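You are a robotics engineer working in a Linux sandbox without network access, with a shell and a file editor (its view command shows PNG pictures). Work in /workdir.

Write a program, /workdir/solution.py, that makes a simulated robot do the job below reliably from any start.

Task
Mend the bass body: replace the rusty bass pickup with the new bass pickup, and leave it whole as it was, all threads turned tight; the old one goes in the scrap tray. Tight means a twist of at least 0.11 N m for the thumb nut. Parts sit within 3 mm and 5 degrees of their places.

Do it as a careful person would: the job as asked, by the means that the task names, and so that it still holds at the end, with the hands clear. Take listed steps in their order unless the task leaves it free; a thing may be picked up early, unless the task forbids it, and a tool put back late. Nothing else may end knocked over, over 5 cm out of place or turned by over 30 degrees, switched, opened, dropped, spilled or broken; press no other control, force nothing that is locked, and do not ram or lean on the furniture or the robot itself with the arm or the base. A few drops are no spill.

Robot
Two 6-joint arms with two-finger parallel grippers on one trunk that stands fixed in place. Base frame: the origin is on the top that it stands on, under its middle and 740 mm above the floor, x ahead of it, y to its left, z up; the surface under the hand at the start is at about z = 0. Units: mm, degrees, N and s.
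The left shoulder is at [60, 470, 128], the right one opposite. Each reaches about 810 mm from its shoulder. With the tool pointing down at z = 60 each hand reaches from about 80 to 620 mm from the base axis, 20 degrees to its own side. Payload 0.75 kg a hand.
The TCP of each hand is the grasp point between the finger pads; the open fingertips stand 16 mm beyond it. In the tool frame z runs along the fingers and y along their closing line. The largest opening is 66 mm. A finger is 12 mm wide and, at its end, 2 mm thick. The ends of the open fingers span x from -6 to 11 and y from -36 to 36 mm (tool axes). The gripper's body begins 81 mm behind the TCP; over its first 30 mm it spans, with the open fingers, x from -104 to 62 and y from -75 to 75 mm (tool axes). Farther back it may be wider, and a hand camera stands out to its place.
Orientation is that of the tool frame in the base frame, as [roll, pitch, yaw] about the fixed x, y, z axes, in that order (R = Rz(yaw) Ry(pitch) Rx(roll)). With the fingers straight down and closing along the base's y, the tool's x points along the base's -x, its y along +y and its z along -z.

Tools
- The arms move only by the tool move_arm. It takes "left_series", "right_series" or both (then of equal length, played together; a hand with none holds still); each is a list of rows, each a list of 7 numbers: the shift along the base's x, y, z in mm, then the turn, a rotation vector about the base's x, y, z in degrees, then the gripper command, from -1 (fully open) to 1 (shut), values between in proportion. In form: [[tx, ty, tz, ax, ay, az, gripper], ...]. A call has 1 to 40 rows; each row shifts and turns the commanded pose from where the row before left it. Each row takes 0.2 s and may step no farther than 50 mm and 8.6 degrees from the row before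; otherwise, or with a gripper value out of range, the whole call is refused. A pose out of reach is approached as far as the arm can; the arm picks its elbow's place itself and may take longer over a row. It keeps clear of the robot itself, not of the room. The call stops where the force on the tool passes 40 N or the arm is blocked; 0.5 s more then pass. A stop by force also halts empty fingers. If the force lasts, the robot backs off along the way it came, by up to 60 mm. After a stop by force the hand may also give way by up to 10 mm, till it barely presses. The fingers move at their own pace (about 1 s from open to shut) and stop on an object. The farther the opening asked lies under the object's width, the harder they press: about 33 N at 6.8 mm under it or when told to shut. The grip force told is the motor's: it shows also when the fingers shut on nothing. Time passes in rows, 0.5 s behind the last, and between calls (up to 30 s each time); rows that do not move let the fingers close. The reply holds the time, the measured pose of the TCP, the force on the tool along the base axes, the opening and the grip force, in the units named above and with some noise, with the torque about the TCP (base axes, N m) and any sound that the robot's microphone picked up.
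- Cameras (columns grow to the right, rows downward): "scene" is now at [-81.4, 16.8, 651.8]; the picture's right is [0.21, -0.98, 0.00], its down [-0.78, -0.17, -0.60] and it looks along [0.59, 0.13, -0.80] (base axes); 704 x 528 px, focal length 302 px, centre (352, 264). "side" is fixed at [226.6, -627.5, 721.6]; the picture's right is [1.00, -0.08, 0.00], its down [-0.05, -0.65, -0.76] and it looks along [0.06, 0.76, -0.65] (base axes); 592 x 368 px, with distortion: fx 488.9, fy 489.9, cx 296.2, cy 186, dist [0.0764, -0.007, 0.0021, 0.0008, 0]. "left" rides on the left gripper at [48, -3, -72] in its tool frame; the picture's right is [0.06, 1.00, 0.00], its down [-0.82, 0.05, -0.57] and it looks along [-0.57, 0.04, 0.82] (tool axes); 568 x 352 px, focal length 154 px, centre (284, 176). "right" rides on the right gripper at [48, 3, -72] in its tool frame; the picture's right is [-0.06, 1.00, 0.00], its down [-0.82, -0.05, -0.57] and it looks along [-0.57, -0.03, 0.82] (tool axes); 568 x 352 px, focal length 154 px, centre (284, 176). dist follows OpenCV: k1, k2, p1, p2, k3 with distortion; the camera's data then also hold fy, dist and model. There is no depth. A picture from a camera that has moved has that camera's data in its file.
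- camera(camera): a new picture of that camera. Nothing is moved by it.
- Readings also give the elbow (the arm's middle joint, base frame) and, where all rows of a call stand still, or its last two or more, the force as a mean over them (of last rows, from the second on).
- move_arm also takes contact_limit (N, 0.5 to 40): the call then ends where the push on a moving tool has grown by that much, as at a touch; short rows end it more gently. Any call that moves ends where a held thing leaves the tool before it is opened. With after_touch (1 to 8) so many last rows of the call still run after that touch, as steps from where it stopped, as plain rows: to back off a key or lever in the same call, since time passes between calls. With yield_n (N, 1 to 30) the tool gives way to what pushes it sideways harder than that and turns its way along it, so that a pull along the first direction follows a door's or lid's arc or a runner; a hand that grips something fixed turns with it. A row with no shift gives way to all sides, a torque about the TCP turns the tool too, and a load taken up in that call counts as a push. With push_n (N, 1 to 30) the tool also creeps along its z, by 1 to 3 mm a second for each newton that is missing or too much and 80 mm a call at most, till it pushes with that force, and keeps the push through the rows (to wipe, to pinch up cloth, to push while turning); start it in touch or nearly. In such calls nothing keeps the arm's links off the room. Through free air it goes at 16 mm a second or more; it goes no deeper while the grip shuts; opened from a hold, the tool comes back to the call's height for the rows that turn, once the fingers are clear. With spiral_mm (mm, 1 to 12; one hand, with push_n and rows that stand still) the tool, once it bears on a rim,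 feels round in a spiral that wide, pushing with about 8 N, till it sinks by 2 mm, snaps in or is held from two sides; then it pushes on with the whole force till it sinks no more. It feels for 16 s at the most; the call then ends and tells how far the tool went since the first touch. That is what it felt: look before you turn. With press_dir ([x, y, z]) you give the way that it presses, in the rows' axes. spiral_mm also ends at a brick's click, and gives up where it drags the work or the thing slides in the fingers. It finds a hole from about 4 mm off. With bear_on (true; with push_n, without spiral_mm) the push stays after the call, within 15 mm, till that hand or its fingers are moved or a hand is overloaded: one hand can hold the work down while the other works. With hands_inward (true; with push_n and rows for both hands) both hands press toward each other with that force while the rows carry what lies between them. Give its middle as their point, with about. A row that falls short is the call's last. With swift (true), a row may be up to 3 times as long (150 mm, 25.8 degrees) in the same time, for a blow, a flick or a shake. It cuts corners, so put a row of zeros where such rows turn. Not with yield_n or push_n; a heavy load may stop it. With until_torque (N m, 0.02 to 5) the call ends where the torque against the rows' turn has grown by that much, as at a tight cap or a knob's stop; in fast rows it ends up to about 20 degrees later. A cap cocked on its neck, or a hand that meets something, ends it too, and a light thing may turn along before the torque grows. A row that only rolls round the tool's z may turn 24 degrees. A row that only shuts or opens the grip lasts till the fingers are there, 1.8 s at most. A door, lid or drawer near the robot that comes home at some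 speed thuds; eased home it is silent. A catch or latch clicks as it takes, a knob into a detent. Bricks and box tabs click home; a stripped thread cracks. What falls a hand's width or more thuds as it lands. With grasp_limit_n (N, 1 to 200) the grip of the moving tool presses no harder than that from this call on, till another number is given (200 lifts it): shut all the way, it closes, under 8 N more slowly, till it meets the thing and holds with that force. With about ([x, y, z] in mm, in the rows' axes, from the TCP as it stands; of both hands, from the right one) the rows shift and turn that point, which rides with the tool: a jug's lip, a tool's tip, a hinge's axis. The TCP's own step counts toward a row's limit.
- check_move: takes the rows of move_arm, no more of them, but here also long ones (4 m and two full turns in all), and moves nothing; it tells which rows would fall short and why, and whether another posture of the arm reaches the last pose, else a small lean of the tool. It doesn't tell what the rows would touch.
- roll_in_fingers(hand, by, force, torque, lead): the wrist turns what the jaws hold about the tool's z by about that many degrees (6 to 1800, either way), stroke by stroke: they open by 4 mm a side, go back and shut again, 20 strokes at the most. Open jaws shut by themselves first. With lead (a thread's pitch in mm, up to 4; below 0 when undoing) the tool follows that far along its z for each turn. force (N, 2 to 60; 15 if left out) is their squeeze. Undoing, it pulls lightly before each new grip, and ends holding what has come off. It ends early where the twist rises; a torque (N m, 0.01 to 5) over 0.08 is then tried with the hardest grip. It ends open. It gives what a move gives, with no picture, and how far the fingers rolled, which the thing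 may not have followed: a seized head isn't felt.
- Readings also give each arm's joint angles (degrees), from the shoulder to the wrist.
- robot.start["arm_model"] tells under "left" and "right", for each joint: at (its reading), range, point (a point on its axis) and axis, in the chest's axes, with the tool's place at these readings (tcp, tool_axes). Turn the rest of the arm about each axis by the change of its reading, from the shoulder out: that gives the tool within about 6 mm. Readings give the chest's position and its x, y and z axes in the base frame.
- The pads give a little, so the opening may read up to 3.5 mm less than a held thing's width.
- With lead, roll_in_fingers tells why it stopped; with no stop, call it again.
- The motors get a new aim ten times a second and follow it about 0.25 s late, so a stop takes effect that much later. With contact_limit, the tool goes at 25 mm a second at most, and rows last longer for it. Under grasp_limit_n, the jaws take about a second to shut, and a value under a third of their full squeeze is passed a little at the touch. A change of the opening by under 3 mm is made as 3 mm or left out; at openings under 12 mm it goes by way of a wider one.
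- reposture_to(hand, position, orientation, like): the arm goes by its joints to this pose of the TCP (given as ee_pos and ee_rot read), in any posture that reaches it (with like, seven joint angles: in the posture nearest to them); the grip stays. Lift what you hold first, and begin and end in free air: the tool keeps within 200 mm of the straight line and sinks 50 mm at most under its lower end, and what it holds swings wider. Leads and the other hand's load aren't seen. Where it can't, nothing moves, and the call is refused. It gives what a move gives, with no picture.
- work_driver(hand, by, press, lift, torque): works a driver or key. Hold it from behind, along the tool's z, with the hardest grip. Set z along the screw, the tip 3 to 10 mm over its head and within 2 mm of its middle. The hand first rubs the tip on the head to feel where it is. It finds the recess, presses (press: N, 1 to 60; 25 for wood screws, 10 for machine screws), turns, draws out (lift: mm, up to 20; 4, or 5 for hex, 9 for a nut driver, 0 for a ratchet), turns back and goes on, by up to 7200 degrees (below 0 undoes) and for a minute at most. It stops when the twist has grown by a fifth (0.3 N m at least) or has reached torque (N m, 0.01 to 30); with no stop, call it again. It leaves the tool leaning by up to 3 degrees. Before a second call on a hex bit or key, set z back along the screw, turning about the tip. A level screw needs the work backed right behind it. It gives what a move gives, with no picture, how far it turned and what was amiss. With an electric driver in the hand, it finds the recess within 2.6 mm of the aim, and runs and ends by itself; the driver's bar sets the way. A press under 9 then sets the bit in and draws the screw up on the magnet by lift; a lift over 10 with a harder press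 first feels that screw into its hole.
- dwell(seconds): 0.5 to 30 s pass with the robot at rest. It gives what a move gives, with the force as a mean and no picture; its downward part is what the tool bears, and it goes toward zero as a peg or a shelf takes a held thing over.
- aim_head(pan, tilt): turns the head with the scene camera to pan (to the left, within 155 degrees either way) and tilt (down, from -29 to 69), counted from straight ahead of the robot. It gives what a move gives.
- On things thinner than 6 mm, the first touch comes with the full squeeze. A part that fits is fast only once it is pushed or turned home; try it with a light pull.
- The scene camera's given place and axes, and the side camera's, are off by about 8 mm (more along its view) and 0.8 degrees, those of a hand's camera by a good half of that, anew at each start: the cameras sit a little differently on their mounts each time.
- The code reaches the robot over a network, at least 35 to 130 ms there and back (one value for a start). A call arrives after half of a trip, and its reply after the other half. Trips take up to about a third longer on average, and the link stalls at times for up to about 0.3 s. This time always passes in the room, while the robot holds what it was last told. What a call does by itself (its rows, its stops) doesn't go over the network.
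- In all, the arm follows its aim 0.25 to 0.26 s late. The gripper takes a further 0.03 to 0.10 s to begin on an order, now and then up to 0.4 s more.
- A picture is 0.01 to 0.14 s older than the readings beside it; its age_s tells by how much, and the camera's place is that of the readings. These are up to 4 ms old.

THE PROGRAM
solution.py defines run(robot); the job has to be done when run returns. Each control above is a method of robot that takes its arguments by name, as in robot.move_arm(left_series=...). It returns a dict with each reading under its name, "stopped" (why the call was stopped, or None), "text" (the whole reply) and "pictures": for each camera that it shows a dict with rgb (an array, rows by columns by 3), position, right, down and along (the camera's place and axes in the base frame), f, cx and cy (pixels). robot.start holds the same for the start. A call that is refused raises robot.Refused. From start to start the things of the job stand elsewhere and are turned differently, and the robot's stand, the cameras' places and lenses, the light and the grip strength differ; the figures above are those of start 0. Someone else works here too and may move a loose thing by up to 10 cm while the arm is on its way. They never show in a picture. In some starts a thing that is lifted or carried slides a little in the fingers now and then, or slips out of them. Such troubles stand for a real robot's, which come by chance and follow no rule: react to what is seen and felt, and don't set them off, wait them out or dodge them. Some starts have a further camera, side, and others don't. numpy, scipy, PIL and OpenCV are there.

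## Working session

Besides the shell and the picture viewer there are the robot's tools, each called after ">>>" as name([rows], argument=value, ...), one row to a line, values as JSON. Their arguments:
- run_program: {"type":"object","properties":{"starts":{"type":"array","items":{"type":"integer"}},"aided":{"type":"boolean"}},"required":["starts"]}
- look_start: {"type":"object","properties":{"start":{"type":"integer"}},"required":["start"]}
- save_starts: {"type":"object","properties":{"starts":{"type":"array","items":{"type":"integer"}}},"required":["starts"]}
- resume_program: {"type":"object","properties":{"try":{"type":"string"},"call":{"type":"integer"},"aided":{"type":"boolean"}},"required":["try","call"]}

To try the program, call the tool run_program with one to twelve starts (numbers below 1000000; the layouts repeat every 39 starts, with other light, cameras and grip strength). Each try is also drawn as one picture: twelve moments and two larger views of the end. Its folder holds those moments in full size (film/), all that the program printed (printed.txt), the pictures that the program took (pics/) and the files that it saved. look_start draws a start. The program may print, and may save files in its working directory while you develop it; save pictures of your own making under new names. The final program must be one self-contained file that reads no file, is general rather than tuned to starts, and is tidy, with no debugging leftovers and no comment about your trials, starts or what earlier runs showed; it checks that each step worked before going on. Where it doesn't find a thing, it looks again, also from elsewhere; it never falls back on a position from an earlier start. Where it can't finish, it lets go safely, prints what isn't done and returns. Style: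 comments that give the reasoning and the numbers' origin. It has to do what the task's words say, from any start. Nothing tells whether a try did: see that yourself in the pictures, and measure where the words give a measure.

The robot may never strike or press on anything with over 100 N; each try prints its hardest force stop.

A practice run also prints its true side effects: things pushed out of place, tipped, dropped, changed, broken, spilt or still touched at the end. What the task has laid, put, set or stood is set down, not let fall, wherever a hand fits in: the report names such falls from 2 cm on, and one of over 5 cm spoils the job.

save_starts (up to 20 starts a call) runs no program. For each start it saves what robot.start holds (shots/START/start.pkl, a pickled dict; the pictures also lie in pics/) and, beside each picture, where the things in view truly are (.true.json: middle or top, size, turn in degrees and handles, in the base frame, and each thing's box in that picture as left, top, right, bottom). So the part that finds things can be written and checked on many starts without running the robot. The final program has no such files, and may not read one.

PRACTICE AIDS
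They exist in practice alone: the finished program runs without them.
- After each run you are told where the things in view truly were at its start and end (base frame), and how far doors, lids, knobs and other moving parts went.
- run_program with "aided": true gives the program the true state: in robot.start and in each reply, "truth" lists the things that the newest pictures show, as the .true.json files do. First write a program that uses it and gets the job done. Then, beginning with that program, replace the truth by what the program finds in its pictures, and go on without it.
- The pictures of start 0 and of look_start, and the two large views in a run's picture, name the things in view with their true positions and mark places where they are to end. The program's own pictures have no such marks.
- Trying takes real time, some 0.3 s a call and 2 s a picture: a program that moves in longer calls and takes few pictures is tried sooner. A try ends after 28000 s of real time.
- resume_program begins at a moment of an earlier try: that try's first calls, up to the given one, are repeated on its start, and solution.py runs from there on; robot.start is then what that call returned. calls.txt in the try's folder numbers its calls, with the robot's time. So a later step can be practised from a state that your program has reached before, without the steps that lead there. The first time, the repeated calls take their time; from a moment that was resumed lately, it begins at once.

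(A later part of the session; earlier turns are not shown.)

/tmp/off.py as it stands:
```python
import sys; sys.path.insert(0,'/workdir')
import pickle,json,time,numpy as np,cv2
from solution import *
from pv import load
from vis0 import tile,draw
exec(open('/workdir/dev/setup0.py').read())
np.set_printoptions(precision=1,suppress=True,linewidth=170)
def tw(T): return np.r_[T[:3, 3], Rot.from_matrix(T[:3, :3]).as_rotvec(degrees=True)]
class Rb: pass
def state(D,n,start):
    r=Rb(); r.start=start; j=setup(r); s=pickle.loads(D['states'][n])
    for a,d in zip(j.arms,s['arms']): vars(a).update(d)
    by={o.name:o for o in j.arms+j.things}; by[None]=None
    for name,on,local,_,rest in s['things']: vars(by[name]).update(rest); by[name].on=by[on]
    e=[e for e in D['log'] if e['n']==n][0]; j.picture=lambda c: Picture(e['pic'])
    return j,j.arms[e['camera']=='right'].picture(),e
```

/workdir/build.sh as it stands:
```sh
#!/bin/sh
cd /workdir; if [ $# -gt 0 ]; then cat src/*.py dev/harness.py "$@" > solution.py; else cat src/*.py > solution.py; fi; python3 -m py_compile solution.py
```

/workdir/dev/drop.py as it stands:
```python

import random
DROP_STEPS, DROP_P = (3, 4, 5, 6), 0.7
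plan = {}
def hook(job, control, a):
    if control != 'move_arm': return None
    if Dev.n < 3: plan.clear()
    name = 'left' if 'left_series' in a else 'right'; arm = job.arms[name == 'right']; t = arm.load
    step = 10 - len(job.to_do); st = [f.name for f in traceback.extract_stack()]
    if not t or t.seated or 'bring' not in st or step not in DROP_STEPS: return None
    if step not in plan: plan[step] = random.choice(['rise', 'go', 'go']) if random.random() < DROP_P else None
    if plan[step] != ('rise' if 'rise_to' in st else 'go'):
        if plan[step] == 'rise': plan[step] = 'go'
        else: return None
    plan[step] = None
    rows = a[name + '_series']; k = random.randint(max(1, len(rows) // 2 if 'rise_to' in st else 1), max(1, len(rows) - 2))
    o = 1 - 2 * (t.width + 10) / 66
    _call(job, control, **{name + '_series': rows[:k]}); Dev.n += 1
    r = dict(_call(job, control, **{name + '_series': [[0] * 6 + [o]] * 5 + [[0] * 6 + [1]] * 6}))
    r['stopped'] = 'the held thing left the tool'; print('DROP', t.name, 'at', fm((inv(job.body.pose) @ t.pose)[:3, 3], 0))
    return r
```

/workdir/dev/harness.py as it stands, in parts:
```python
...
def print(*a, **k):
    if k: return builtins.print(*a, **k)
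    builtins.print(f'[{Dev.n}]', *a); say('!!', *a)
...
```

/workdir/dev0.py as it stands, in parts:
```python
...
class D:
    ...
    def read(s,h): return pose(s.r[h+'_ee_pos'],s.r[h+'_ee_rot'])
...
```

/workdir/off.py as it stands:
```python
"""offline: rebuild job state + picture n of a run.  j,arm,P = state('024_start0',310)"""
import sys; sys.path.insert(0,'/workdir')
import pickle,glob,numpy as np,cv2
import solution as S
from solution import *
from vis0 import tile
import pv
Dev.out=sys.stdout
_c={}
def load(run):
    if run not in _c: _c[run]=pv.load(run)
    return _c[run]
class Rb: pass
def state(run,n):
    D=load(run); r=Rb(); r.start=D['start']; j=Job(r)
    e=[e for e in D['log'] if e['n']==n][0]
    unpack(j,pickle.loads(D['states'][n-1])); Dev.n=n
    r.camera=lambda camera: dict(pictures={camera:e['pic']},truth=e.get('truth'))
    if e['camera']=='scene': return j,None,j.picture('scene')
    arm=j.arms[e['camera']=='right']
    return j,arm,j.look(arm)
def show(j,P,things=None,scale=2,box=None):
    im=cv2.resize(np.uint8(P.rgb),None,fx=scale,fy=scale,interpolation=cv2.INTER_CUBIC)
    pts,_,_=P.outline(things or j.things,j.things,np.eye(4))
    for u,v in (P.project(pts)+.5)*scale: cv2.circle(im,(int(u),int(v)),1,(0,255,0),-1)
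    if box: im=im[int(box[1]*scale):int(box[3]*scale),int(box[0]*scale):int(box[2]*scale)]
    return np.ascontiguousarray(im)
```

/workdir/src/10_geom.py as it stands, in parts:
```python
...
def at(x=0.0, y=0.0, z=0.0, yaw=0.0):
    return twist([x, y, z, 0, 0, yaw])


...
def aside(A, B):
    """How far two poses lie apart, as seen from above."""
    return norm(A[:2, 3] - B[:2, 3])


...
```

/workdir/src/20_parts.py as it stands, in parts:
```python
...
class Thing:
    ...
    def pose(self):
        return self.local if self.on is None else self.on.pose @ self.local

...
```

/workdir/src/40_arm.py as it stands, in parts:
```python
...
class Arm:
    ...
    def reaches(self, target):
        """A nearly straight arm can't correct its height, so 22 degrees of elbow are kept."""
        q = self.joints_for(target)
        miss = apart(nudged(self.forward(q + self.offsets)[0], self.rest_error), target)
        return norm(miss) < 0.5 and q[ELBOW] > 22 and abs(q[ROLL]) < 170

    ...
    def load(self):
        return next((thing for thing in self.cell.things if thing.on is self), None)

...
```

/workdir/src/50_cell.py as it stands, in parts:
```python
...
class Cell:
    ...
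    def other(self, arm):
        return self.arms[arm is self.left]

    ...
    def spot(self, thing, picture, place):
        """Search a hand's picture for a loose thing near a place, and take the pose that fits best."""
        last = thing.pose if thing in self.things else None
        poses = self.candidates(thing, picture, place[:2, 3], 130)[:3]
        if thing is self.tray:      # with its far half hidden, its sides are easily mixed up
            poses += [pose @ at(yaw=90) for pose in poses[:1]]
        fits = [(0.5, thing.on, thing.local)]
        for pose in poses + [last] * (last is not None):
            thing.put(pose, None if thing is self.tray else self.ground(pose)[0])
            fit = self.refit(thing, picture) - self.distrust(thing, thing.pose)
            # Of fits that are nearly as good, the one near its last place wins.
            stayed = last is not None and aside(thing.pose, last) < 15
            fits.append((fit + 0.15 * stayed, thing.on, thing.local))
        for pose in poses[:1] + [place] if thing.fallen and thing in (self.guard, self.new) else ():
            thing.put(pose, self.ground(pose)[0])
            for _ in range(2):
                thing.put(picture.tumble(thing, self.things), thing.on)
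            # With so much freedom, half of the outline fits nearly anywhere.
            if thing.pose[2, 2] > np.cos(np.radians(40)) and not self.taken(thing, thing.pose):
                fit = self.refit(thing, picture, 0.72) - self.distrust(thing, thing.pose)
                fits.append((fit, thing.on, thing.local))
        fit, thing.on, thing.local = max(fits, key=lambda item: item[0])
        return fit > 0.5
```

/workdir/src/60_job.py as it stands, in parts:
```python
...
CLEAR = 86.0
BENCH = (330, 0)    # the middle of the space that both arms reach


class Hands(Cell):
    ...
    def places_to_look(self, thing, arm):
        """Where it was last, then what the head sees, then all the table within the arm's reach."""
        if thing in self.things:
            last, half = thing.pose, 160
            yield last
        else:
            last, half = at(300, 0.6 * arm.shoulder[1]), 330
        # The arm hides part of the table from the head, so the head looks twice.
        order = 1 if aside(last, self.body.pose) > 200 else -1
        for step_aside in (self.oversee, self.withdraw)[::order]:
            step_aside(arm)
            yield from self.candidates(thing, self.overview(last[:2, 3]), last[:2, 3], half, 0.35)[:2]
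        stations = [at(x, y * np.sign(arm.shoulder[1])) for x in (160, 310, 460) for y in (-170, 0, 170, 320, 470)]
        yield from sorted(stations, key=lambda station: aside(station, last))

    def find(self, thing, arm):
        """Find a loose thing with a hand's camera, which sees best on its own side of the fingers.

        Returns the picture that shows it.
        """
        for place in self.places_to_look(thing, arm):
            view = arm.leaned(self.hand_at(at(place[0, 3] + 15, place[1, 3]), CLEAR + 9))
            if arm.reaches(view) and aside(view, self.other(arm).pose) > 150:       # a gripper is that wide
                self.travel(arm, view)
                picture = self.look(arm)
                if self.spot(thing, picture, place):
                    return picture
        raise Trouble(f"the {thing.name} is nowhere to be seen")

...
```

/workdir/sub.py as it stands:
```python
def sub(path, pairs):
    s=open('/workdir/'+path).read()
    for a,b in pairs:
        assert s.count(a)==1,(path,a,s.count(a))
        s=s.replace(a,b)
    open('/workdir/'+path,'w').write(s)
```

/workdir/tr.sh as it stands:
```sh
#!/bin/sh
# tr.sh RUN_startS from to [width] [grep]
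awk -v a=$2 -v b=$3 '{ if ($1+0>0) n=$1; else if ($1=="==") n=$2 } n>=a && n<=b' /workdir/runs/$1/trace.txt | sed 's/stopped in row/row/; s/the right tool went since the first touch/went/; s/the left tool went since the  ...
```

View /workdir/v/a.png

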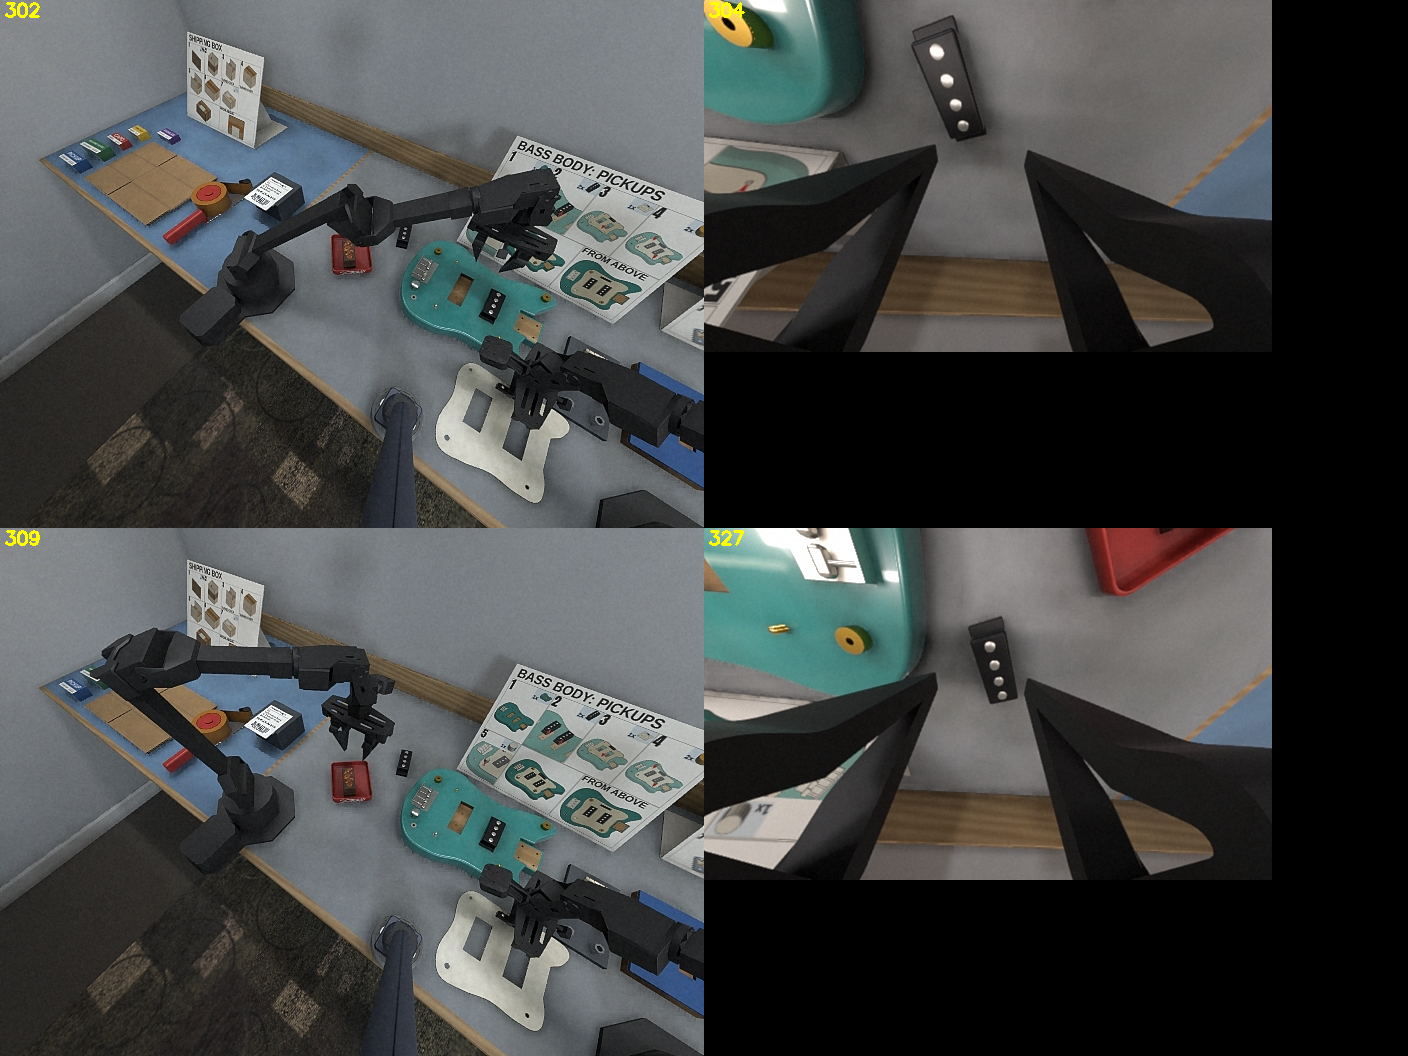

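```bash
cd /workdir; cat > /tmp/s.py <<'E'
import json,glob,numpy as np,collections
T=collections.defaultdict(list)
for s in range(39):
    seen=set()
    for f in glob.glob(f'shots/{s}/**/*.true.json',recursive=True):
        d=json.load(open(f)); d=d if isinstance(d,list) else d.get('things',d)
        for t in d:
            m=t.get('middle') or t.get('top')
            k=(t['name'],tuple(np.round(m)))
            if k in seen: continue
            seen.add(k); T[t['name']].append((s,*m,*(t.get('size') or [0,0,0])))
for k,v in sorted(T.items()):
    a=np.array([x[:7] for x in v if len(x)>=7],float)
    if k=='bass pickup': a=a[a[:,3]<20]
    if len(a): print(f'{k:28s} n={len(a):3d} x {a[:,1].min():.0f}..{a[:,1].max():.0f} y {a[:,2].min():.0f}..{a[:,2].max():.0f} z {a[:,3].max():.0f} size {a[0,4:].round()}')
E
python3 /tmp/s.py
```

```text
AttributeError: 'NoneType' object has no attribute 'rint'

The above exception was the direct cause of the following exception:

Traceback (most recent call last):
  File "/tmp/s.py", line 9, in <module>
    k=(t['name'],tuple(np.round(m)))
                       ~~~~~~~~^^^
TypeError: loop of ufunc does not support argument 0 of type NoneType which has no callable rint method
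```

```bash
cd /workdir; f=$(ls shots/0/pics/*scene*.true.json shots/0/*scene*.true.json 2>/dev/null | head -1); head -c 700 $f
```

```text
{"time_s": 0.0, "things": [{"name": "bass pickguard", "centre": [326.0, -40.0, 49.0], "size": [224.0, 197.0, 18.0], "yaw": -90.0, "tilt": 0, "foot_top_z": [40.0, 58.0], "box": [362, 249, 462, 325]}, {"name": "bass pickup", "centre": [335.0, -70.0, 42.0], "size": [34.0, 92.0, 27.0], "yaw": -90.0, "tilt": 0, "foot_top_z": [28.0, 55.0], "box": [417, 269, 435, 301]}, {"name": "bass pickup", "centre": [438.0, 366.0, 14.0], "size": [34.0, 92.0, 27.0], "yaw": -31.0, "tilt": 0, "foot_top_z": [0.0, 27.0], "box": [255, 220, 285, 247]}, {"name": "thumb nut", "centre": [403.0, 51.0, 48.0], "size": [19.0, 19.0, 11.0], "yaw": -90.0, "tilt": 0, "foot_top_z": [42.0, 54.0], "box": [376, 249, 384, 257]}, {"na
```

```bash
cd /workdir; sed -i "s/m=t.get('middle') or t.get('top')/m=t.get('centre')\n            if m is None: continue/" /tmp/s.py; python3 /tmp/s.py
```

```text
bass body                    n= 38 x 336..336 y -23..-22 z 27 size [352. 264.  54.]
bass body leaflet            n= 28 x 579..639 y -136..72 z 139 size [420. 170. 277.]
bass neck leaflet            n=  1 x 619..619 y -590..-590 z 139 size [420. 170. 277.]
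bass pickguard               n= 39 x 326..326 y -40..10 z 49 size [224. 197.  18.]
bass pickup                  n= 39 x 87..510 y 147..487 z 14 size [34. 92. 27.]
bushing nut                  n= 86 x 225..275 y -330..-275 z 20 size [22. 22. 16.]
label feeder                 n=  3 x 306..306 y 620..620 z 38 size [120. 118.  75.]
machine head                 n=  1 x 222..222 y -528..-528 z 27 size [30. 72. 53.]
parts board                  n= 35 x 295..295 y -305..-255 z 10 size [104. 184.  19.]
rusty bass pickup            n= 39 x 335..335 y 10..60 z 42 size [34. 92. 27.]
scrap tray                   n= 34 x 111..488 y 236..408 z 12 size [110. 130.  24.]
shipping label               n=  6 x 280..280 y 620..620 z 75 size [ 92. 114.   0.]
string nut                   n= 36 x 365..365 y -305..-255 z 18 size [ 6. 43. 11.]
string retainer              n= 38 x 321..321 y -275..-275 z 14 size [16. 16. 19.]
thumb nut                    n= 78 x 263..403 y -107..101 z 48 size [19. 19. 11.]
truss rod cover              n=  6 x 321..321 y -329..-278 z 17 size [34. 22.  8.]
volume knob                  n= 39 x 253..253 y 43..93 z 53 size [21. 21. 20.]
```

```bash
cd /workdir; python3 - <<'E'
from sub import sub
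sub('src/50_cell.py',[("""            poses += [pose @ at(yaw=90) for pose in poses[:1]]
""","""            poses += [pose @ at(yaw=90) for pose in poses[:1]]
        if thing is self.new:       # its pattern nearly repeats from pole to pole
            poses += [pose @ at(x=x) for pose in poses[:1] for x in (-18, 18)]
""")])
sub('src/60_job.py',[("""BENCH = (330, 0)    # the middle of the space that both arms reach
""","""BENCH = (330, 0)    # the middle of the space that both arms reach
FARTHEST = 580.0    # ahead of this, the gripper's body comes near the wall behind the bench
"""),
("for x in (160, 310, 460)","for x in (160, 290, 420)"),
("""            if arm.reaches(view) and aside(view, self.other(arm).pose) > 150:       # a gripper is that wide
""","""            free = aside(view, self.other(arm).pose) > 150      # a gripper is that wide
            if free and 0 < place[0, 3] < FARTHEST and arm.reaches(view):
""")])
E
./build.sh dev/none.py
cat > /tmp/t.py <<'E'
from off import *
for n in (304,311,318):
    j,arm,P=state('037_start28',n); print(j.spot(j.new,P,at(445,243)), j.new.pose[:3,3])
E
python3 - <<'E'
import sys; sys.path.insert(0,'/workdir'); exec(open('/tmp/t.py').read())
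E
grep -h -A3 "cand new pickup" runs/03[1367]_start*/trace.txt | grep -c FAILED; for d in runs/03[137]_start*; do echo -n "$(basename $d):$(grep -c 'cand new pickup' $d/trace.txt)/$(grep -c 'cand scrap' $d/trace.txt) "; done
```

```text
305   look [0.0 0.0 0.0 0.0 0.0 0.0] UNSURE
305   cand new pickup [446 226 0 23]
305   refit new pickup [0.0 0.0 0.0 0.0 0.0 0.0] 56/125 FAILED
305   refit new pickup [1.2 0.2 -1.9 -0.6 -0.4 -3.7] 106/126 
305   refit new pickup [0.0 0.0 0.0 0.0 0.0 0.0] 41/113 FAILED
[305] True [430.8 219.6  -1.9]
!! True [430.8 219.6  -1.9]
312   look [0.0 0.0 0.0 0.0 0.0 0.0] UNSURE
312   cand new pickup [448 226 0 15] [396 210 0 15]
312   refit new pickup [0.0 0.0 0.0 0.0 0.0 0.0] 61/124 FAILED
312   refit new pickup [0.0 0.0 0.0 0.0 0.0 0.0] 41/78 FAILED
312   refit new pickup [0.1 -1.8 -1.9 -0.4 -0.5 3.7] 109/124 
312   refit new pickup [0.0 0.0 0.0 0.0 0.0 0.0] 40/102 FAILED
[312] True [431.  219.8  -1.9]
!! True [431.  219.8  -1.9]
319   look [0.0 0.0 0.0 0.0 0.0 0.0] UNSURE
319   cand new pickup [448 226 0 15] [396 210 0 15]
319   refit new pickup [0.0 0.0 0.0 0.0 0.0 0.0] 59/123 FAILED
319   refit new pickup [-0.6 -2.5 -0.8 -2.7 2.0 2.6] 42/69 
319   refit new pickup [-0.3 -1.2 -0.7 -0.1 1.1 3.3] 93/112 
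319   refit new pickup [0.0 0.0 0.0 0.0 0.0 0.0] 42/122 FAILED
[319] True [430.6 220.4  -0.7]
!! True [430.6 220.4  -0.7]
15
031_start10:5/3 031_start12:3/3 031_start13:6/3 031_start14:2/3 031_start4:3/3 031_start6:2/3 031_start8:2/3 031_start9:2/3 033_start15:2/3 033_start16:3/3 033_start17:2/3 033_start18:2/3 033_start19:2/3 033_start20:8/3 033_start21:2/3 033_start22:3/3 033_start23:3/3 033_start24:2/3 037_start25:2/3 037_start26:3/3 037_start27:7/3 037_start28:8/3 037_start29:2/3 037_start30:2/3 037_start31:5/3 
```

```bash
cd /workdir; for d in 031_start10 031_start13 033_start20 037_start27 037_start31; do echo "# $d"; grep -E 'cand new pickup' runs/$d/trace.txt | cut -c1-110; done
```

```text
# 031_start10
293   cand new pickup [371 255 0 23] [333 239 0 23] [-71 565 0 90]
295   cand new pickup [373 257 0 23]
320   cand new pickup [333 12 40 0]
345   cand new pickup [332 13 40 0]
372   cand new pickup [332 13 40 0]
# 031_start13
300   cand new pickup [313 -43 40 0] [249 505 0 165] [301 295 4 112] [473 275 0 135]
302   cand new pickup
304   cand new pickup
307   cand new pickup [313 -43 40 0] [405 419 0 53] [665 13 0 165] [663 471 0 23]
309   cand new pickup
311   cand new pickup [405 407 0 53]
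# 033_start20
308   cand new pickup [121 173 4 82] [663 -61 0 172]
310   cand new pickup
313   cand new pickup [409 281 0 53] [121 173 4 82] [595 645 0 38]
315   cand new pickup [419 297 0 53]
321   cand new pickup
324   cand new pickup
327   cand new pickup
329   cand new pickup [479 369 0 53]
# 037_start27
299   cand new pickup [317 -65 40 0] [257 225 4 82]
301   cand new pickup
303   cand new pickup
306   cand new pickup [317 -65 40 0] [257 225 4 82] [661 453 0 23]
308   cand new pickup
310   cand new pickup
312   cand new pickup [437 363 0 0]
# 037_start31
303   cand new pickup [221 235 4 90] [-69 551 0 90] [-69 325 0 90]
305   cand new pickup
308   cand new pickup [607 -89 0 172] [407 295 0 150] [635 647 0 30]
310   cand new pickup [421 301 0 150]
312   cand new pickup [405 309 0 150]
```

```bash
cd /workdir; ./build.sh dev/drop.py
```

```text
(no output)
```

>>> run_program(starts=[33,38,1,2,3,5,7], aided=true)

```text
start 33: the program ran to its end; ended at 1232 s after 625 calls; force stops 0; side effects: none; picture: runs/038_start33/film.png
truly, at the start (base frame, mm): bass pickguard middle [326.0, -40.0, 49.0], turned -90.0 degrees; bass pickup middle [335.0, -70.0, 42.0], turned -90.0 degrees; bass pickup middle [348.0, 282.0, 14.0], turned -39.0 degrees; thumb nut middle [403.0, 51.0, 48.0], turned -90.0 degrees; thumb nut middle [263.0, -107.0, 48.0], turned -90.0 degrees; volume knob middle [253.0, 43.0, 53.0], turned -90.0 degrees; rusty bass pickup middle [335.0, 10.0, 42.0], turned -90.0 degrees; scrap tray top [169.0, 255.0, 4.0], turned -66.0 degrees; bass body middle [336.0, -22.0, 27.0], turned -90.0 degrees; string retainer middle [321.0, -275.0, 14.0], turned -180.0 degrees; bushing nut middle [275.0, -275.0, 20.0], turned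 -90.0 degrees; bass body leaflet middle [610.0, -114.0, 139.0], turned -95.0 degrees; bushing nut middle [225.0, -275.0, 20.0], turned -90.0 degrees; string nut middle [365.0, -305.0, 18.0], turned 0.0 degrees; parts board middle [295.0, -305.0, 10.0], turned -90.0 degrees; truss rod cover middle [321.0, -328.0, 17.0], turned -90.0 degrees
truly, at the end (base frame, mm): bass pickguard middle [323.0, -44.0, 49.0], turned -89.0 degrees; bass pickup middle [332.0, -75.0, 42.0], turned -90.0 degrees; bass pickup middle [331.0, 5.0, 42.0], turned 91.0 degrees; thumb nut middle [399.0, 47.0, 48.0], turned -61.0 degrees; thumb nut middle [261.0, -113.0, 48.0], turned -40.0 degrees; volume knob middle [249.0, 37.0, 53.0], turned -90.0 degrees; rusty bass pickup middle [168.0, 259.0, 18.0], turned -65.0 degrees; scrap tray top [169.0, 255.0, 4.0], turned -66.0 degrees; bushing nut middle [225.0, -275.0, 20.0], turned -90.0 degrees; bushing nut middle [275.0, -275.0, 20.0], turned -90.0 degrees; bushing nut middle [225.0, -330.0, 20.0], turned -90.0 degrees; bushing nut middle [275.0, -330.0, 20.0], turned -90.0 degrees; string retainer middle [321.0, -275.0, 14.0], turned -180.0 degrees; parts board middle [295.0, -305.0, 10.0], turned -90.0 degrees; truss rod cover middle [321.0, -328.0, 17.0], turned -90.0 degrees; scrap tray middle [169.0, 255.0, 12.0], turned -66.0 degrees
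[271] DROP pickguard at -60 -33 86
[272] the pickguard slipped out of the fingers; trying again
[302] DROP rusty pickup at 1 40 80
[303] the rusty pickup slipped out of the fingers; trying again
[338] DROP new pickup at 16 315 51
[339] the new pickup slipped out of the fingers; trying again
[370] DROP pickguard at -165 -77 86
[371] the pickguard slipped out of the fingers; trying again
[494] thumb nut tightened with 0.29 N m
[598] thumb nut tightened with 0.30 N m
[620] The bass has its new pickup and is whole again.

start 38: the program ran to its end; ended at 1249 s after 681 calls; force stops 0; side effects: none; picture: runs/038_start38/film.png
truly, at the start (base frame, mm): bass pickguard middle [326.0, -40.0, 49.0], turned -90.0 degrees; bass pickup middle [335.0, -70.0, 42.0], turned -90.0 degrees; bass pickup middle [87.0, 291.0, 14.0], turned 33.0 degrees; thumb nut middle [403.0, 51.0, 48.0], turned -90.0 degrees; thumb nut middle [263.0, -107.0, 48.0], turned -90.0 degrees; volume knob middle [253.0, 43.0, 53.0], turned -90.0 degrees; rusty bass pickup middle [335.0, 10.0, 42.0], turned -90.0 degrees; scrap tray top [393.0, 408.0, 4.0], turned 57.0 degrees; bass body middle [336.0, -23.0, 27.0], turned -90.0 degrees; scrap tray middle [393.0, 408.0, 12.0], turned 57.0 degrees; shipping label middle [280.0, 620.0, 75.0], turned -90.0 degrees; label feeder middle [306.0, 620.0, 38.0], turned -90.0 degrees; bass body leaflet middle [589.0, -79.0, 139.0], turned -88.0 degrees; bushing nut middle [275.0, -275.0, 20.0], turned -90.0 degrees; string retainer middle [321.0, -275.0, 14.0], turned 180.0 degrees; bushing nut middle [225.0, -275.0, 20.0], turned -90.0 degrees
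truly, at the end (base frame, mm): bass pickguard middle [325.0, -40.0, 49.0], turned -89.0 degrees; bass pickup middle [335.0, -70.0, 42.0], turned -89.0 degrees; bass pickup middle [333.0, 9.0, 42.0], turned 91.0 degrees; thumb nut middle [400.0, 51.0, 48.0], turned -63.0 degrees; thumb nut middle [263.0, -109.0, 48.0], turned -34.0 degrees; volume knob middle [251.0, 41.0, 53.0], turned -92.0 degrees; rusty bass pickup middle [387.0, 412.0, 18.0], turned -123.0 degrees; scrap tray top [393.0, 408.0, 4.0], turned 57.0 degrees; bushing nut middle [225.0, -275.0, 20.0], turned -90.0 degrees; bushing nut middle [275.0, -275.0, 20.0], turned -90.0 degrees; bushing nut middle [225.0, -330.0, 20.0], turned -90.0 degrees; bushing nut middle [275.0, -330.0, 20.0], turned -90.0 degrees; string retainer middle [321.0, -275.0, 14.0], turned 180.0 degrees; parts board middle [295.0, -305.0, 10.0], turned -90.0 degrees; truss rod cover middle [321.0, -329.0, 17.0], turned -90.0 degrees; string nut middle [365.0, -305.0, 18.0], turned 0.0 degrees
[297] DROP rusty pickup at 55 442 86
[298] the rusty pickup slipped out of the fingers; trying again
[339] DROP new pickup at -245 325 49
[340] the new pickup slipped out of the fingers; trying again
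[368] DROP pickguard at -241 -148 45
[369] the pickguard slipped out of the fingers; trying again
[514] thumb nut tightened with 0.27 N m
[631] thumb nut tightened with 0.27 N m
[677] The bass has its new pickup and is whole again.

start 1: the program ran to its end; ended at 1257 s after 660 calls; force stops 0; side effects: none; picture: runs/038_start1/film.png
truly, at the start (base frame, mm): bass pickguard middle [326.0, -40.0, 49.0], turned -90.0 degrees; bass pickup middle [335.0, -70.0, 42.0], turned -90.0 degrees; bass pickup middle [257.0, 386.0, 14.0], turned 162.0 degrees; thumb nut middle [403.0, 51.0, 48.0], turned -90.0 degrees; thumb nut middle [263.0, -107.0, 48.0], turned -90.0 degrees; volume knob middle [253.0, 43.0, 53.0], turned -90.0 degrees; rusty bass pickup middle [335.0, 10.0, 42.0], turned -90.0 degrees; scrap tray top [488.0, 313.0, 4.0], turned -117.0 degrees; bass body middle [336.0, -23.0, 27.0], turned -90.0 degrees; scrap tray middle [488.0, 313.0, 12.0], turned -117.0 degrees; bushing nut middle [275.0, -275.0, 20.0], turned -90.0 degrees; string retainer middle [321.0, -275.0, 14.0], turned 180.0 degrees; bushing nut middle [225.0, -275.0, 20.0], turned -90.0 degrees; bass body leaflet middle [607.0, 2.0, 139.0], turned -89.0 degrees; parts board middle [295.0, -305.0, 10.0], turned -90.0 degrees; string nut middle [365.0, -305.0, 18.0], turned 0.0 degrees
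truly, at the end (base frame, mm): bass pickguard middle [321.0, -45.0, 49.0], turned -89.0 degrees; bass pickup middle [330.0, 5.0, 42.0], turned -89.0 degrees; bass pickup middle [349.0, 262.0, 17.0], turned 8.0 degrees; thumb nut middle [398.0, 48.0, 48.0], turned -50.0 degrees; thumb nut middle [261.0, -113.0, 48.0], turned -34.0 degrees; volume knob middle [248.0, 37.0, 53.0], turned -88.0 degrees; rusty bass pickup middle [486.0, 313.0, 18.0], turned -116.0 degrees; scrap tray top [488.0, 313.0, 4.0], turned -117.0 degrees; bushing nut middle [275.0, -275.0, 20.0], turned -90.0 degrees; bushing nut middle [225.0, -275.0, 20.0], turned -90.0 degrees; bushing nut middle [275.0, -330.0, 20.0], turned -90.0 degrees; bushing nut middle [225.0, -330.0, 20.0], turned -90.0 degrees; string retainer middle [321.0, -275.0, 14.0], turned 180.0 degrees; parts board middle [295.0, -305.0, 10.0], turned -90.0 degrees; truss rod cover middle [321.0, -329.0, 17.0], turned -90.0 degrees; string nut middle [365.0, -305.0, 18.0], turned 0.0 degrees
[275] DROP rusty pickup at 0 39 72
[276] the rusty pickup slipped out of the fingers; trying again
[307] the new pickup is no longer where it was seen; trying again
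[321] DROP new pickup at -64 189 88
[322] the new pickup slipped out of the fingers; trying again
[347] the new pickup is no longer where it was seen; trying again
[522] thumb nut tightened with 0.28 N m
[619] thumb nut tightened with 0.24 N m
[656] The bass has its new pickup and is whole again.

start 2: the program ran to its end; ended at 685 s after 366 calls; force stops 0; side effects: none; picture: runs/038_start2/film.png
truly, at the start (base frame, mm): bass pickguard middle [326.0, -40.0, 49.0], turned -90.0 degrees; bass pickup middle [335.0, -70.0, 42.0], turned -90.0 degrees; bass pickup middle [293.0, 237.0, 14.0], turned 143.0 degrees; thumb nut middle [403.0, 51.0, 48.0], turned -90.0 degrees; thumb nut middle [263.0, -107.0, 48.0], turned -90.0 degrees; volume knob middle [253.0, 43.0, 53.0], turned -90.0 degrees; rusty bass pickup middle [335.0, 10.0, 42.0], turned -90.0 degrees; scrap tray top [131.0, 279.0, 4.0], turned 8.0 degrees; bass body middle [336.0, -22.0, 27.0], turned -90.0 degrees; bushing nut middle [275.0, -275.0, 20.0], turned -90.0 degrees; string retainer middle [321.0, -275.0, 14.0], turned -180.0 degrees; bushing nut middle [225.0, -275.0, 20.0], turned -90.0 degrees; scrap tray middle [131.0, 279.0, 12.0], turned 8.0 degrees; parts board middle [295.0, -305.0, 10.0], turned -90.0 degrees; string nut middle [365.0, -305.0, 18.0], turned 0.0 degrees; bushing nut middle [275.0, -330.0, 20.0], turned -90.0 degrees
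truly, at the end (base frame, mm): bass pickguard middle [100.0, -179.0, 9.0], turned -88.0 degrees; bass pickup middle [335.0, -70.0, 42.0], turned -89.0 degrees; bass pickup middle [333.0, 20.0, 53.0], turned -108.0 degrees; thumb nut middle [405.0, 107.0, 46.0], turned -156.0 degrees; thumb nut middle [429.0, -169.0, 46.0], turned 115.0 degrees; volume knob middle [275.0, 110.0, 50.0], turned -90.0 degrees; rusty bass pickup middle [130.0, 288.0, 18.0], turned -171.0 degrees; scrap tray top [131.0, 279.0, 4.0], turned 8.0 degrees; bushing nut middle [275.0, -275.0, 20.0], turned -90.0 degrees; bushing nut middle [225.0, -275.0, 20.0], turned -90.0 degrees; bushing nut middle [275.0, -330.0, 20.0], turned -90.0 degrees; bushing nut middle [225.0, -330.0, 20.0], turned -90.0 degrees; string retainer middle [321.0, -275.0, 14.0], turned -180.0 degrees; truss rod cover middle [321.0, -328.0, 17.0], turned -90.0 degrees; parts board middle [295.0, -305.0, 10.0], turned -90.0 degrees; string nut middle [365.0, -305.0, 18.0], turned 0.0 degrees
[315] DROP new pickup at -1 59 90
[316] the new pickup slipped out of the fingers; trying again
[321] the left arm doesn't reach [330.   4.  89.]; trying again
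[327] the left arm doesn't reach [330.   4.  87.]; trying again
[332] the left arm doesn't reach [330.   4.  87.]; trying again
[337] the left arm doesn't reach [330.   4.  89.]; trying again
[342] the left arm doesn't reach [330.   4.  87.]; trying again
[347] the left arm doesn't reach [330.   4.  87.]; trying again
[352] the left arm doesn't reach [330.   4.  87.]; trying again
[353] Stopped: it went amiss eight times. Not done: put the new pickup in; put the pickguard back; screw a thumb nut tight; screw a thumb nut tight; press the volume knob on

start 3: the program ran to its end; ended at 1151 s after 630 calls; force stops 0; side effects: none; picture: runs/038_start3/film.png
truly, at the start (base frame, mm): bass pickguard middle [326.0, -40.0, 49.0], turned -90.0 degrees; bass pickup middle [335.0, -70.0, 42.0], turned -90.0 degrees; bass pickup middle [223.0, 424.0, 14.0], turned 162.0 degrees; thumb nut middle [403.0, 51.0, 48.0], turned -90.0 degrees; thumb nut middle [263.0, -107.0, 48.0], turned -90.0 degrees; volume knob middle [253.0, 43.0, 53.0], turned -90.0 degrees; rusty bass pickup middle [335.0, 10.0, 42.0], turned -90.0 degrees; scrap tray top [355.0, 260.0, 4.0], turned -101.0 degrees; bass body middle [336.0, -23.0, 27.0], turned -90.0 degrees; scrap tray middle [355.0, 260.0, 12.0], turned -101.0 degrees; shipping label middle [280.0, 620.0, 75.0], turned -90.0 degrees; bushing nut middle [275.0, -275.0, 20.0], turned -90.0 degrees; label feeder middle [306.0, 620.0, 38.0], turned -90.0 degrees; string retainer middle [321.0, -275.0, 14.0], turned 180.0 degrees; bass body leaflet middle [606.0, -59.0, 139.0], turned -99.0 degrees; bushing nut middle [225.0, -275.0, 20.0], turned -90.0 degrees
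truly, at the end (base frame, mm): bass pickguard middle [323.0, -38.0, 49.0], turned -89.0 degrees; bass pickup middle [332.0, -69.0, 42.0], turned -89.0 degrees; bass pickup middle [330.0, 11.0, 42.0], turned 91.0 degrees; thumb nut middle [397.0, 54.0, 48.0], turned -24.0 degrees; thumb nut middle [261.0, -107.0, 48.0], turned -44.0 degrees; volume knob middle [247.0, 42.0, 53.0], turned -88.0 degrees; rusty bass pickup middle [348.0, 263.0, 18.0], turned -98.0 degrees; scrap tray top [355.0, 259.0, 4.0], turned -101.0 degrees; bushing nut middle [275.0, -275.0, 20.0], turned -90.0 degrees; bushing nut middle [225.0, -275.0, 20.0], turned -90.0 degrees; bushing nut middle [275.0, -330.0, 20.0], turned -90.0 degrees; bushing nut middle [225.0, -330.0, 20.0], turned -90.0 degrees; string retainer middle [321.0, -275.0, 14.0], turned 180.0 degrees; parts board middle [295.0, -305.0, 10.0], turned -90.0 degrees; truss rod cover middle [321.0, -329.0, 17.0], turned -90.0 degrees; string nut middle [365.0, -305.0, 18.0], turned 0.0 degrees
[254] DROP pickguard at -77 -46 87
[255] the pickguard slipped out of the fingers; trying again
[286] DROP rusty pickup at 4 77 83
[287] the rusty pickup slipped out of the fingers; trying again
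[352] DROP pickguard at -192 -125 87
[353] the pickguard slipped out of the fingers; trying again
[486] thumb nut tightened with 0.29 N m
[588] thumb nut tightened with 0.24 N m
[626] The bass has its new pickup and is whole again.

start 5: the program ran to its end; ended at 1162 s after 630 calls; force stops 0; side effects: none; picture: runs/038_start5/film.png
truly, at the start (base frame, mm): bass pickguard middle [326.0, -40.0, 49.0], turned -90.0 degrees; bass pickup middle [335.0, -70.0, 42.0], turned -90.0 degrees; bass pickup middle [228.0, 304.0, 14.0], turned -163.0 degrees; thumb nut middle [403.0, 51.0, 48.0], turned -90.0 degrees; thumb nut middle [263.0, -107.0, 48.0], turned -90.0 degrees; volume knob middle [253.0, 43.0, 53.0], turned -90.0 degrees; rusty bass pickup middle [335.0, 10.0, 42.0], turned -90.0 degrees; scrap tray top [404.0, 305.0, 4.0], turned -127.0 degrees; bass body middle [336.0, -23.0, 27.0], turned -90.0 degrees; scrap tray middle [404.0, 305.0, 12.0], turned -127.0 degrees; bass body leaflet middle [616.0, 72.0, 139.0], turned -91.0 degrees; string retainer middle [321.0, -275.0, 14.0], turned 180.0 degrees; bushing nut middle [275.0, -275.0, 20.0], turned -90.0 degrees; bushing nut middle [225.0, -275.0, 20.0], turned -90.0 degrees; string nut middle [365.0, -305.0, 18.0], turned 0.0 degrees; parts board middle [295.0, -305.0, 10.0], turned -90.0 degrees
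truly, at the end (base frame, mm): bass pickguard middle [324.0, -41.0, 49.0], turned -90.0 degrees; bass pickup middle [333.0, -71.0, 42.0], turned -89.0 degrees; bass pickup middle [332.0, 9.0, 42.0], turned -89.0 degrees; thumb nut middle [400.0, 51.0, 48.0], turned -54.0 degrees; thumb nut middle [262.0, -108.0, 48.0], turned -42.0 degrees; volume knob middle [250.0, 41.0, 53.0], turned -98.0 degrees; rusty bass pickup middle [402.0, 313.0, 18.0], turned -126.0 degrees; scrap tray top [404.0, 305.0, 4.0], turned -127.0 degrees; bushing nut middle [225.0, -275.0, 20.0], turned -90.0 degrees; bushing nut middle [275.0, -275.0, 20.0], turned -90.0 degrees; bushing nut middle [225.0, -330.0, 20.0], turned -90.0 degrees; bushing nut middle [275.0, -330.0, 20.0], turned -90.0 degrees; string retainer middle [321.0, -275.0, 14.0], turned 180.0 degrees; parts board middle [295.0, -305.0, 10.0], turned -90.0 degrees; truss rod cover middle [321.0, -329.0, 17.0], turned -90.0 degrees; string nut middle [365.0, -305.0, 18.0], turned 0.0 degrees
[282] DROP rusty pickup at 76 335 91
[283] the rusty pickup slipped out of the fingers; trying again
[337] DROP pickguard at -127 -14 84
[338] the pickguard slipped out of the fingers; trying again
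[351] the pickguard slipped out of the fingers; trying again
[479] thumb nut tightened with 0.26 N m
[584] thumb nut tightened with 0.24 N m
[626] The bass has its new pickup and is whole again.

start 7: the program ran to its end; ended at 916 s after 519 calls; force stops 0; side effects: none; picture: runs/038_start7/film.png
truly, at the start (base frame, mm): bass pickguard middle [326.0, -40.0, 49.0], turned -90.0 degrees; bass pickup middle [335.0, -70.0, 42.0], turned -90.0 degrees; bass pickup middle [219.0, 382.0, 14.0], turned -68.0 degrees; thumb nut middle [403.0, 51.0, 48.0], turned -90.0 degrees; thumb nut middle [263.0, -107.0, 48.0], turned -90.0 degrees; volume knob middle [253.0, 43.0, 53.0], turned -90.0 degrees; rusty bass pickup middle [335.0, 10.0, 42.0], turned -90.0 degrees; scrap tray top [246.0, 251.0, 4.0], turned -62.0 degrees; bass body middle [336.0, -23.0, 27.0], turned -90.0 degrees; bass body leaflet middle [603.0, -102.0, 139.0], turned -88.0 degrees; string retainer middle [321.0, -275.0, 14.0], turned 180.0 degrees; bushing nut middle [275.0, -275.0, 20.0], turned -90.0 degrees; scrap tray middle [246.0, 251.0, 12.0], turned -62.0 degrees; bushing nut middle [225.0, -275.0, 20.0], turned -90.0 degrees; string nut middle [365.0, -305.0, 18.0], turned 0.0 degrees; parts board middle [295.0, -305.0, 10.0], turned -90.0 degrees
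truly, at the end (base frame, mm): bass pickguard middle [89.0, -252.0, 9.0], turned -90.0 degrees; bass pickup middle [334.0, -70.0, 42.0], turned -89.0 degrees; bass pickup middle [207.0, 391.0, 14.0], turned -60.0 degrees; thumb nut middle [403.0, 108.0, 46.0], turned -152.0 degrees; thumb nut middle [424.0, -168.0, 46.0], turned 113.0 degrees; volume knob middle [272.0, 108.0, 50.0], turned -90.0 degrees; rusty bass pickup middle [243.0, 253.0, 18.0], turned -64.0 degrees; scrap tray top [246.0, 251.0, 4.0], turned -62.0 degrees; bushing nut middle [275.0, -275.0, 20.0], turned -90.0 degrees; bushing nut middle [225.0, -275.0, 20.0], turned -90.0 degrees; bushing nut middle [275.0, -330.0, 20.0], turned -90.0 degrees; bushing nut middle [225.0, -330.0, 20.0], turned -90.0 degrees; scrap tray middle [246.0, 251.0, 12.0], turned -62.0 degrees; string retainer middle [321.0, -275.0, 14.0], turned 180.0 degrees; truss rod cover middle [321.0, -329.0, 17.0], turned -90.0 degrees; parts board middle [295.0, -305.0, 10.0], turned -90.0 degrees
[270] DROP pickguard at -79 -47 87
[271] the pickguard slipped out of the fingers; trying again
[300] DROP rusty pickup at -78 269 90
[301] the rusty pickup slipped out of the fingers; trying again
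[338] DROP new pickup at -110 416 52
[339] the new pickup slipped out of the fingers; trying again
[362] the jaws missed the new pickup; trying again
[391] the jaws missed the new pickup; trying again
[418] the jaws missed the new pickup; trying again
[447] the jaws missed the new pickup; trying again
[468] the hand doesn't come to rest over the new pickup; trying again
[493] the jaws missed the new pickup; trying again
[507] the hand doesn't come to rest over the new pickup; trying again
[509] Stopped: it went amiss eight times. Not done: put the new pickup in; put the pickguard back; screw a thumb nut tight; screw a thumb nut tight; press the volume knob on
```

```bash
cd /workdir; ./tr.sh 038_start1 322 385 130 "cand|refit new|!!|jaws" | head -70
```

```text
!! the new pickup slipped out of the fingers; trying again
323 L back_off.jaws [-64.3 189.9 104.8|-0.6 0.9 -50.6] F[-0 3 -1] g31.9 
325   cand new pickup
325   refit new pickup [] 3/72 FAILED
325   refit new pickup [] 4/58 FAILED
328   cand new pickup
331   cand new pickup
333   cand new pickup [321 5 28 0]
333   refit new pickup [] 12/63 FAILED
333   refit new pickup [] 9/81 FAILED
333   refit new pickup [] 12/50 FAILED
333   refit new pickup [] 3/79 FAILED
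335   cand new pickup
335   refit new pickup [] 2/71 FAILED
337   cand new pickup
337   refit new pickup [] 0/0 FAILED
337   refit new pickup [] 14/112 FAILED
339   cand new pickup
339   refit new pickup [] 0/56 FAILED
339   refit new pickup [] 0/0 FAILED
341   cand new pickup
341   refit new pickup [] 3/68 FAILED
343   cand new pickup [297 -61 40 0]
343   refit new pickup [0.8 -3.7 -0.4 0.2 1.7 -0.1] 21/38 
343   refit new pickup [] 12/23 FAILED
343   refit new pickup [2.8 -4.9 -2.3 -0.6 1.9 -0.5] 44/48 
343   refit new pickup [] 0/32 FAILED
343   refit new pickup [] 13/111 FAILED
345   refit new pickup [] 62/62 FAILED
347   refit new pickup [] 62/62 FAILED
!! the new pickup is no longer where it was seen; trying again
348 L back_off.jaws [-15.4 -34.0 71.6|-12.7 0.6 -1.1] F[0 -5 -1] g59.0 
351   cand new pickup
351   refit new pickup [] 48/96 FAILED
354   cand new pickup
357   cand new pickup
359   cand new pickup
359   refit new pickup [] 17/36 FAILED
359   refit new pickup [] 0/0 FAILED
361   cand new pickup
361   refit new pickup [] 0/0 FAILED
361   refit new pickup [] 0/25 FAILED
363   cand new pickup
363   refit new pickup [] 0/0 FAILED
365   cand new pickup
365   refit new pickup [1.8 -0.8 -1.7 -0.7 -0.3 -0.9] 33/35 
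365   refit new pickup [] 7/77 FAILED
367   refit new pickup [17.6 -4.5 -10.8 1.4 -3.0 2.0] 61/62 
369   refit new pickup [0.3 0.5 0.3 0.1 0.0 -0.2] 62/62 
371   refit new pickup [0.0 -0.1 0.4 -0.3 -0.1 0.1] 67/72 
374 L take.jaws [2.1 -39.2 43.0|-16.4 0.4 -0.1] F[-3 7 1] g33.4 
379   refit new pickup [-1.6 0.1 1.1 0.0 1.0 0.0] 98/110 
381   refit new pickup [-0.6 -0.3 0.5 -0.7 0.2 0.2] 90/110 
```

```bash
cd /workdir; ./tr.sh 038_start2 315 327 150 | grep -v '^ ' | head -30;  echo; ./tr.sh 038_start7 338 366 130 | grep -v '^ ' | head -60
```

```text
316 L bring.go *[-1.3 58.6 90.3|-0.5 0.1 -11.7] F[-3 3 -1] g0.0 
!! the new pickup slipped out of the fingers; trying again
317 L back_off.jaws [-0.4 58.1 106.9|-0.8 -0.3 -11.6] F[-3 5 -1] g32.0 
318 L travel.go [13.6 59.1 90.4|0.1 -0.2 0.0] F[-2 5 -1] g49.0 
319   look [-0.1 -0.3 0.4 -0.2 -0.1 -0.1] 257/274 
319   cand new pickup [332 13 28 165]
319   refit new pickup [] 62/116 FAILED
319   refit new pickup [] 53/116 FAILED
319   refit new pickup [] 42/131 FAILED
319   refit new pickup [] 13/121 FAILED
319   refit new pickup [0.1 2.9 -1.0 8.0 1.5 2.3] 86/103 
319   refit new pickup [-0.1 0.0 -1.4 0.9 0.6 0.0] 89/105 
320 L travel.go [-2.5 33.5 82.0|-4.4 -12.7 -16.1] F[-4 7 -2] g49.0 
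321   look [-0.1 -0.2 -0.5 0.2 0.1 -0.1] 172/179 
321   refit new pickup [-0.2 -1.0 0.0 -1.3 0.4 -0.1] 93/127 
!! the left arm doesn't reach [330.   4.  89.]; trying again
322 L back_off.jaws [-2.6 33.2 81.4|-4.2 -12.8 -16.1] F[-3 8 -1] g59.0 
323 L rise_to.go [-2.3 32.0 86.2|-4.1 -12.8 -16.1] F[-4 8 -1] g59.0 
324 L travel.go [14.5 58.1 91.7|0.1 -0.3 -0.1] F[4 -7 0] g49.0 
325   look [-0.2 0.3 0.5 -0.1 -0.2 0.1] 258/272 
325   cand new pickup [331 13 28 165]
325   refit new pickup [-3.2 3.9 8.4 6.5 2.8 -0.3] 74/118 
325   refit new pickup [] 52/110 FAILED
325   refit new pickup [] 45/129 FAILED
325   refit new pickup [0.1 0.9 -0.1 1.0 -0.1 0.1] 90/104 
325   refit new pickup [0.1 0.2 -1.6 1.0 -1.0 0.5] 90/104 
325   refit new pickup [-0.4 0.1 -1.8 1.5 2.4 -0.3] 90/104 
326 L travel.go [-1.5 33.2 83.6|-4.2 -12.4 -16.2] F[-4 7 -2] g49.0 
327   look [0.3 -0.2 -0.5 0.1 0.1 -0.1] 176/181 
327   refit new pickup [0.8 -0.2 -0.7 -0.1 -0.7 -0.5] 96/126 

339 L rise_to.go *[-109.8 416.3 51.9|-0.5 0.3 21.4] F[0 0 -1] g0.0 
!! the new pickup slipped out of the fingers; trying again
340 L back_off.jaws [-109.5 416.3 68.8|0.3 0.5 21.7] F[0 0 -1] g31.9 
341 L rise_to.go [-108.4 414.8 88.5|-0.2 1.0 21.7] F[0 0 -2] g31.9 
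342 L travel.go [-94.6 416.2 91.6|0.6 -0.2 -0.3] F[-2 1 -2] g49.0 
343   look [] UNSURE
343   cand new pickup [204 390 0 30]
343   refit new pickup [0.6 0.0 -2.2 0.1 0.6 -0.2] 115/134 
343   refit new pickup [] 69/134 FAILED
343   refit new pickup [] 66/132 FAILED
343   refit new pickup [] 18/134 FAILED
343   refit new pickup [0.5 0.0 -5.3 1.8 -2.6 -1.0] 115/134 
343   refit new pickup [-0.4 1.5 -6.4 3.3 1.7 0.3] 115/134 
344 L travel.go [-117.3 423.9 88.1|0.0 0.0 28.9] F[2 -1 1] g49.0 
345   look [] UNSURE
345   refit new pickup [0.4 0.0 1.1 0.1 -0.6 0.1] 123/127 
346 L descend.go [-120.5 423.8 33.5|0.6 -0.5 29.5] F[1 -0 1] g49.0 
347   look [] UNSURE
347   refit new pickup [0.3 0.0 0.0 -0.2 -0.5 -0.1] 119/127 
348 L descend.go [-120.6 423.5 32.5|0.6 -0.5 29.5] F[0 -1 2] g49.0 left hand out of reach, approached as far as the arm can: row 1
349   look [] UNSURE
349   refit new pickup [-0.1 0.0 0.1 0.0 -0.2 0.0] 120/127 
350 L take.settle [-120.8 423.6 32.2|0.7 -0.6 29.5] F[1 -0 1] g49.0 
351 L take.settle [-120.9 423.7 32.1|0.7 -0.6 29.5] F[0 -0 2] g49.0 left hand out of reach, approached as far as the arm can: row 
352 L take.settle [-121.0 423.7 32.0|0.7 -0.6 29.5] F[1 -0 2] g49.0 left hand out of reach, approached as far as the arm can: row 
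353 L take.settle [-121.1 423.6 31.9|0.7 -0.6 29.5] F[0 0 2] g49.0 left hand out of reach, approached as far as the arm can: row 1
354 L take.settle [-121.2 423.7 31.9|0.7 -0.6 29.5] F[0 0 1] g49.0 left hand out of reach, approached as far as the arm can: row 1
355 L take.settle [-121.3 423.9 31.8|0.7 -0.7 29.5] F[-0 -0 2] g49.0 
356 L take.settle [-121.7 424.3 31.2|0.9 -0.7 29.0] F[-0 0 0] g49.0 
357 L take.settle [-121.7 424.7 30.4|1.2 -0.9 29.0] F[-1 1 0] g49.0 
358 L take.settle [-121.6 424.7 30.4|1.2 -0.9 29.0] F[-1 1 0] g49.0 
359 L take.settle [-121.6 424.7 30.4|1.1 -0.9 29.2] F[2 -1 -1] g49.0 
360 L take.settle [-121.7 424.8 30.4|1.1 -0.9 29.2] F[2 -1 -2] g49.0 
361 L take.settle [-121.7 424.9 30.4|1.1 -0.9 29.2] F[2 -1 -1] g49.0 
362 L take.jaws [-121.6 425.2 30.4|1.0 -1.1 29.2] F[2 -1 0] g0.0 
!! the jaws missed the new pickup; trying again
363 L back_off.jaws [-121.5 425.6 30.5|1.1 -1.1 29.1] F[1 -1 -2] g31.9 
364 L rise_to.go [-107.2 418.1 97.1|1.6 -1.3 29.0] F[0 -0 -2] g31.9 
365 L travel.go [-91.6 414.0 108.6|1.1 2.9 -0.6] F[-2 1 -2] g49.0 
366   look [] UNSURE
366   cand new pickup [205 390 0 30]
366   refit new pickup [0.0 0.8 -2.6 0.4 0.6 -0.3] 119/134 
366   refit new pickup [] 69/134 FAILED
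366   refit new pickup [] 71/134 FAILED
366   refit new pickup [-0.7 0.1 -1.5 0.4 1.1 0.0] 119/134 
366   refit new pickup [-1.6 0.9 -8.5 1.0 5.1 1.2] 119/134 
366   refit new pickup [-0.2 -0.1 -9.1 -1.6 3.6 -0.2] 119/134 
```

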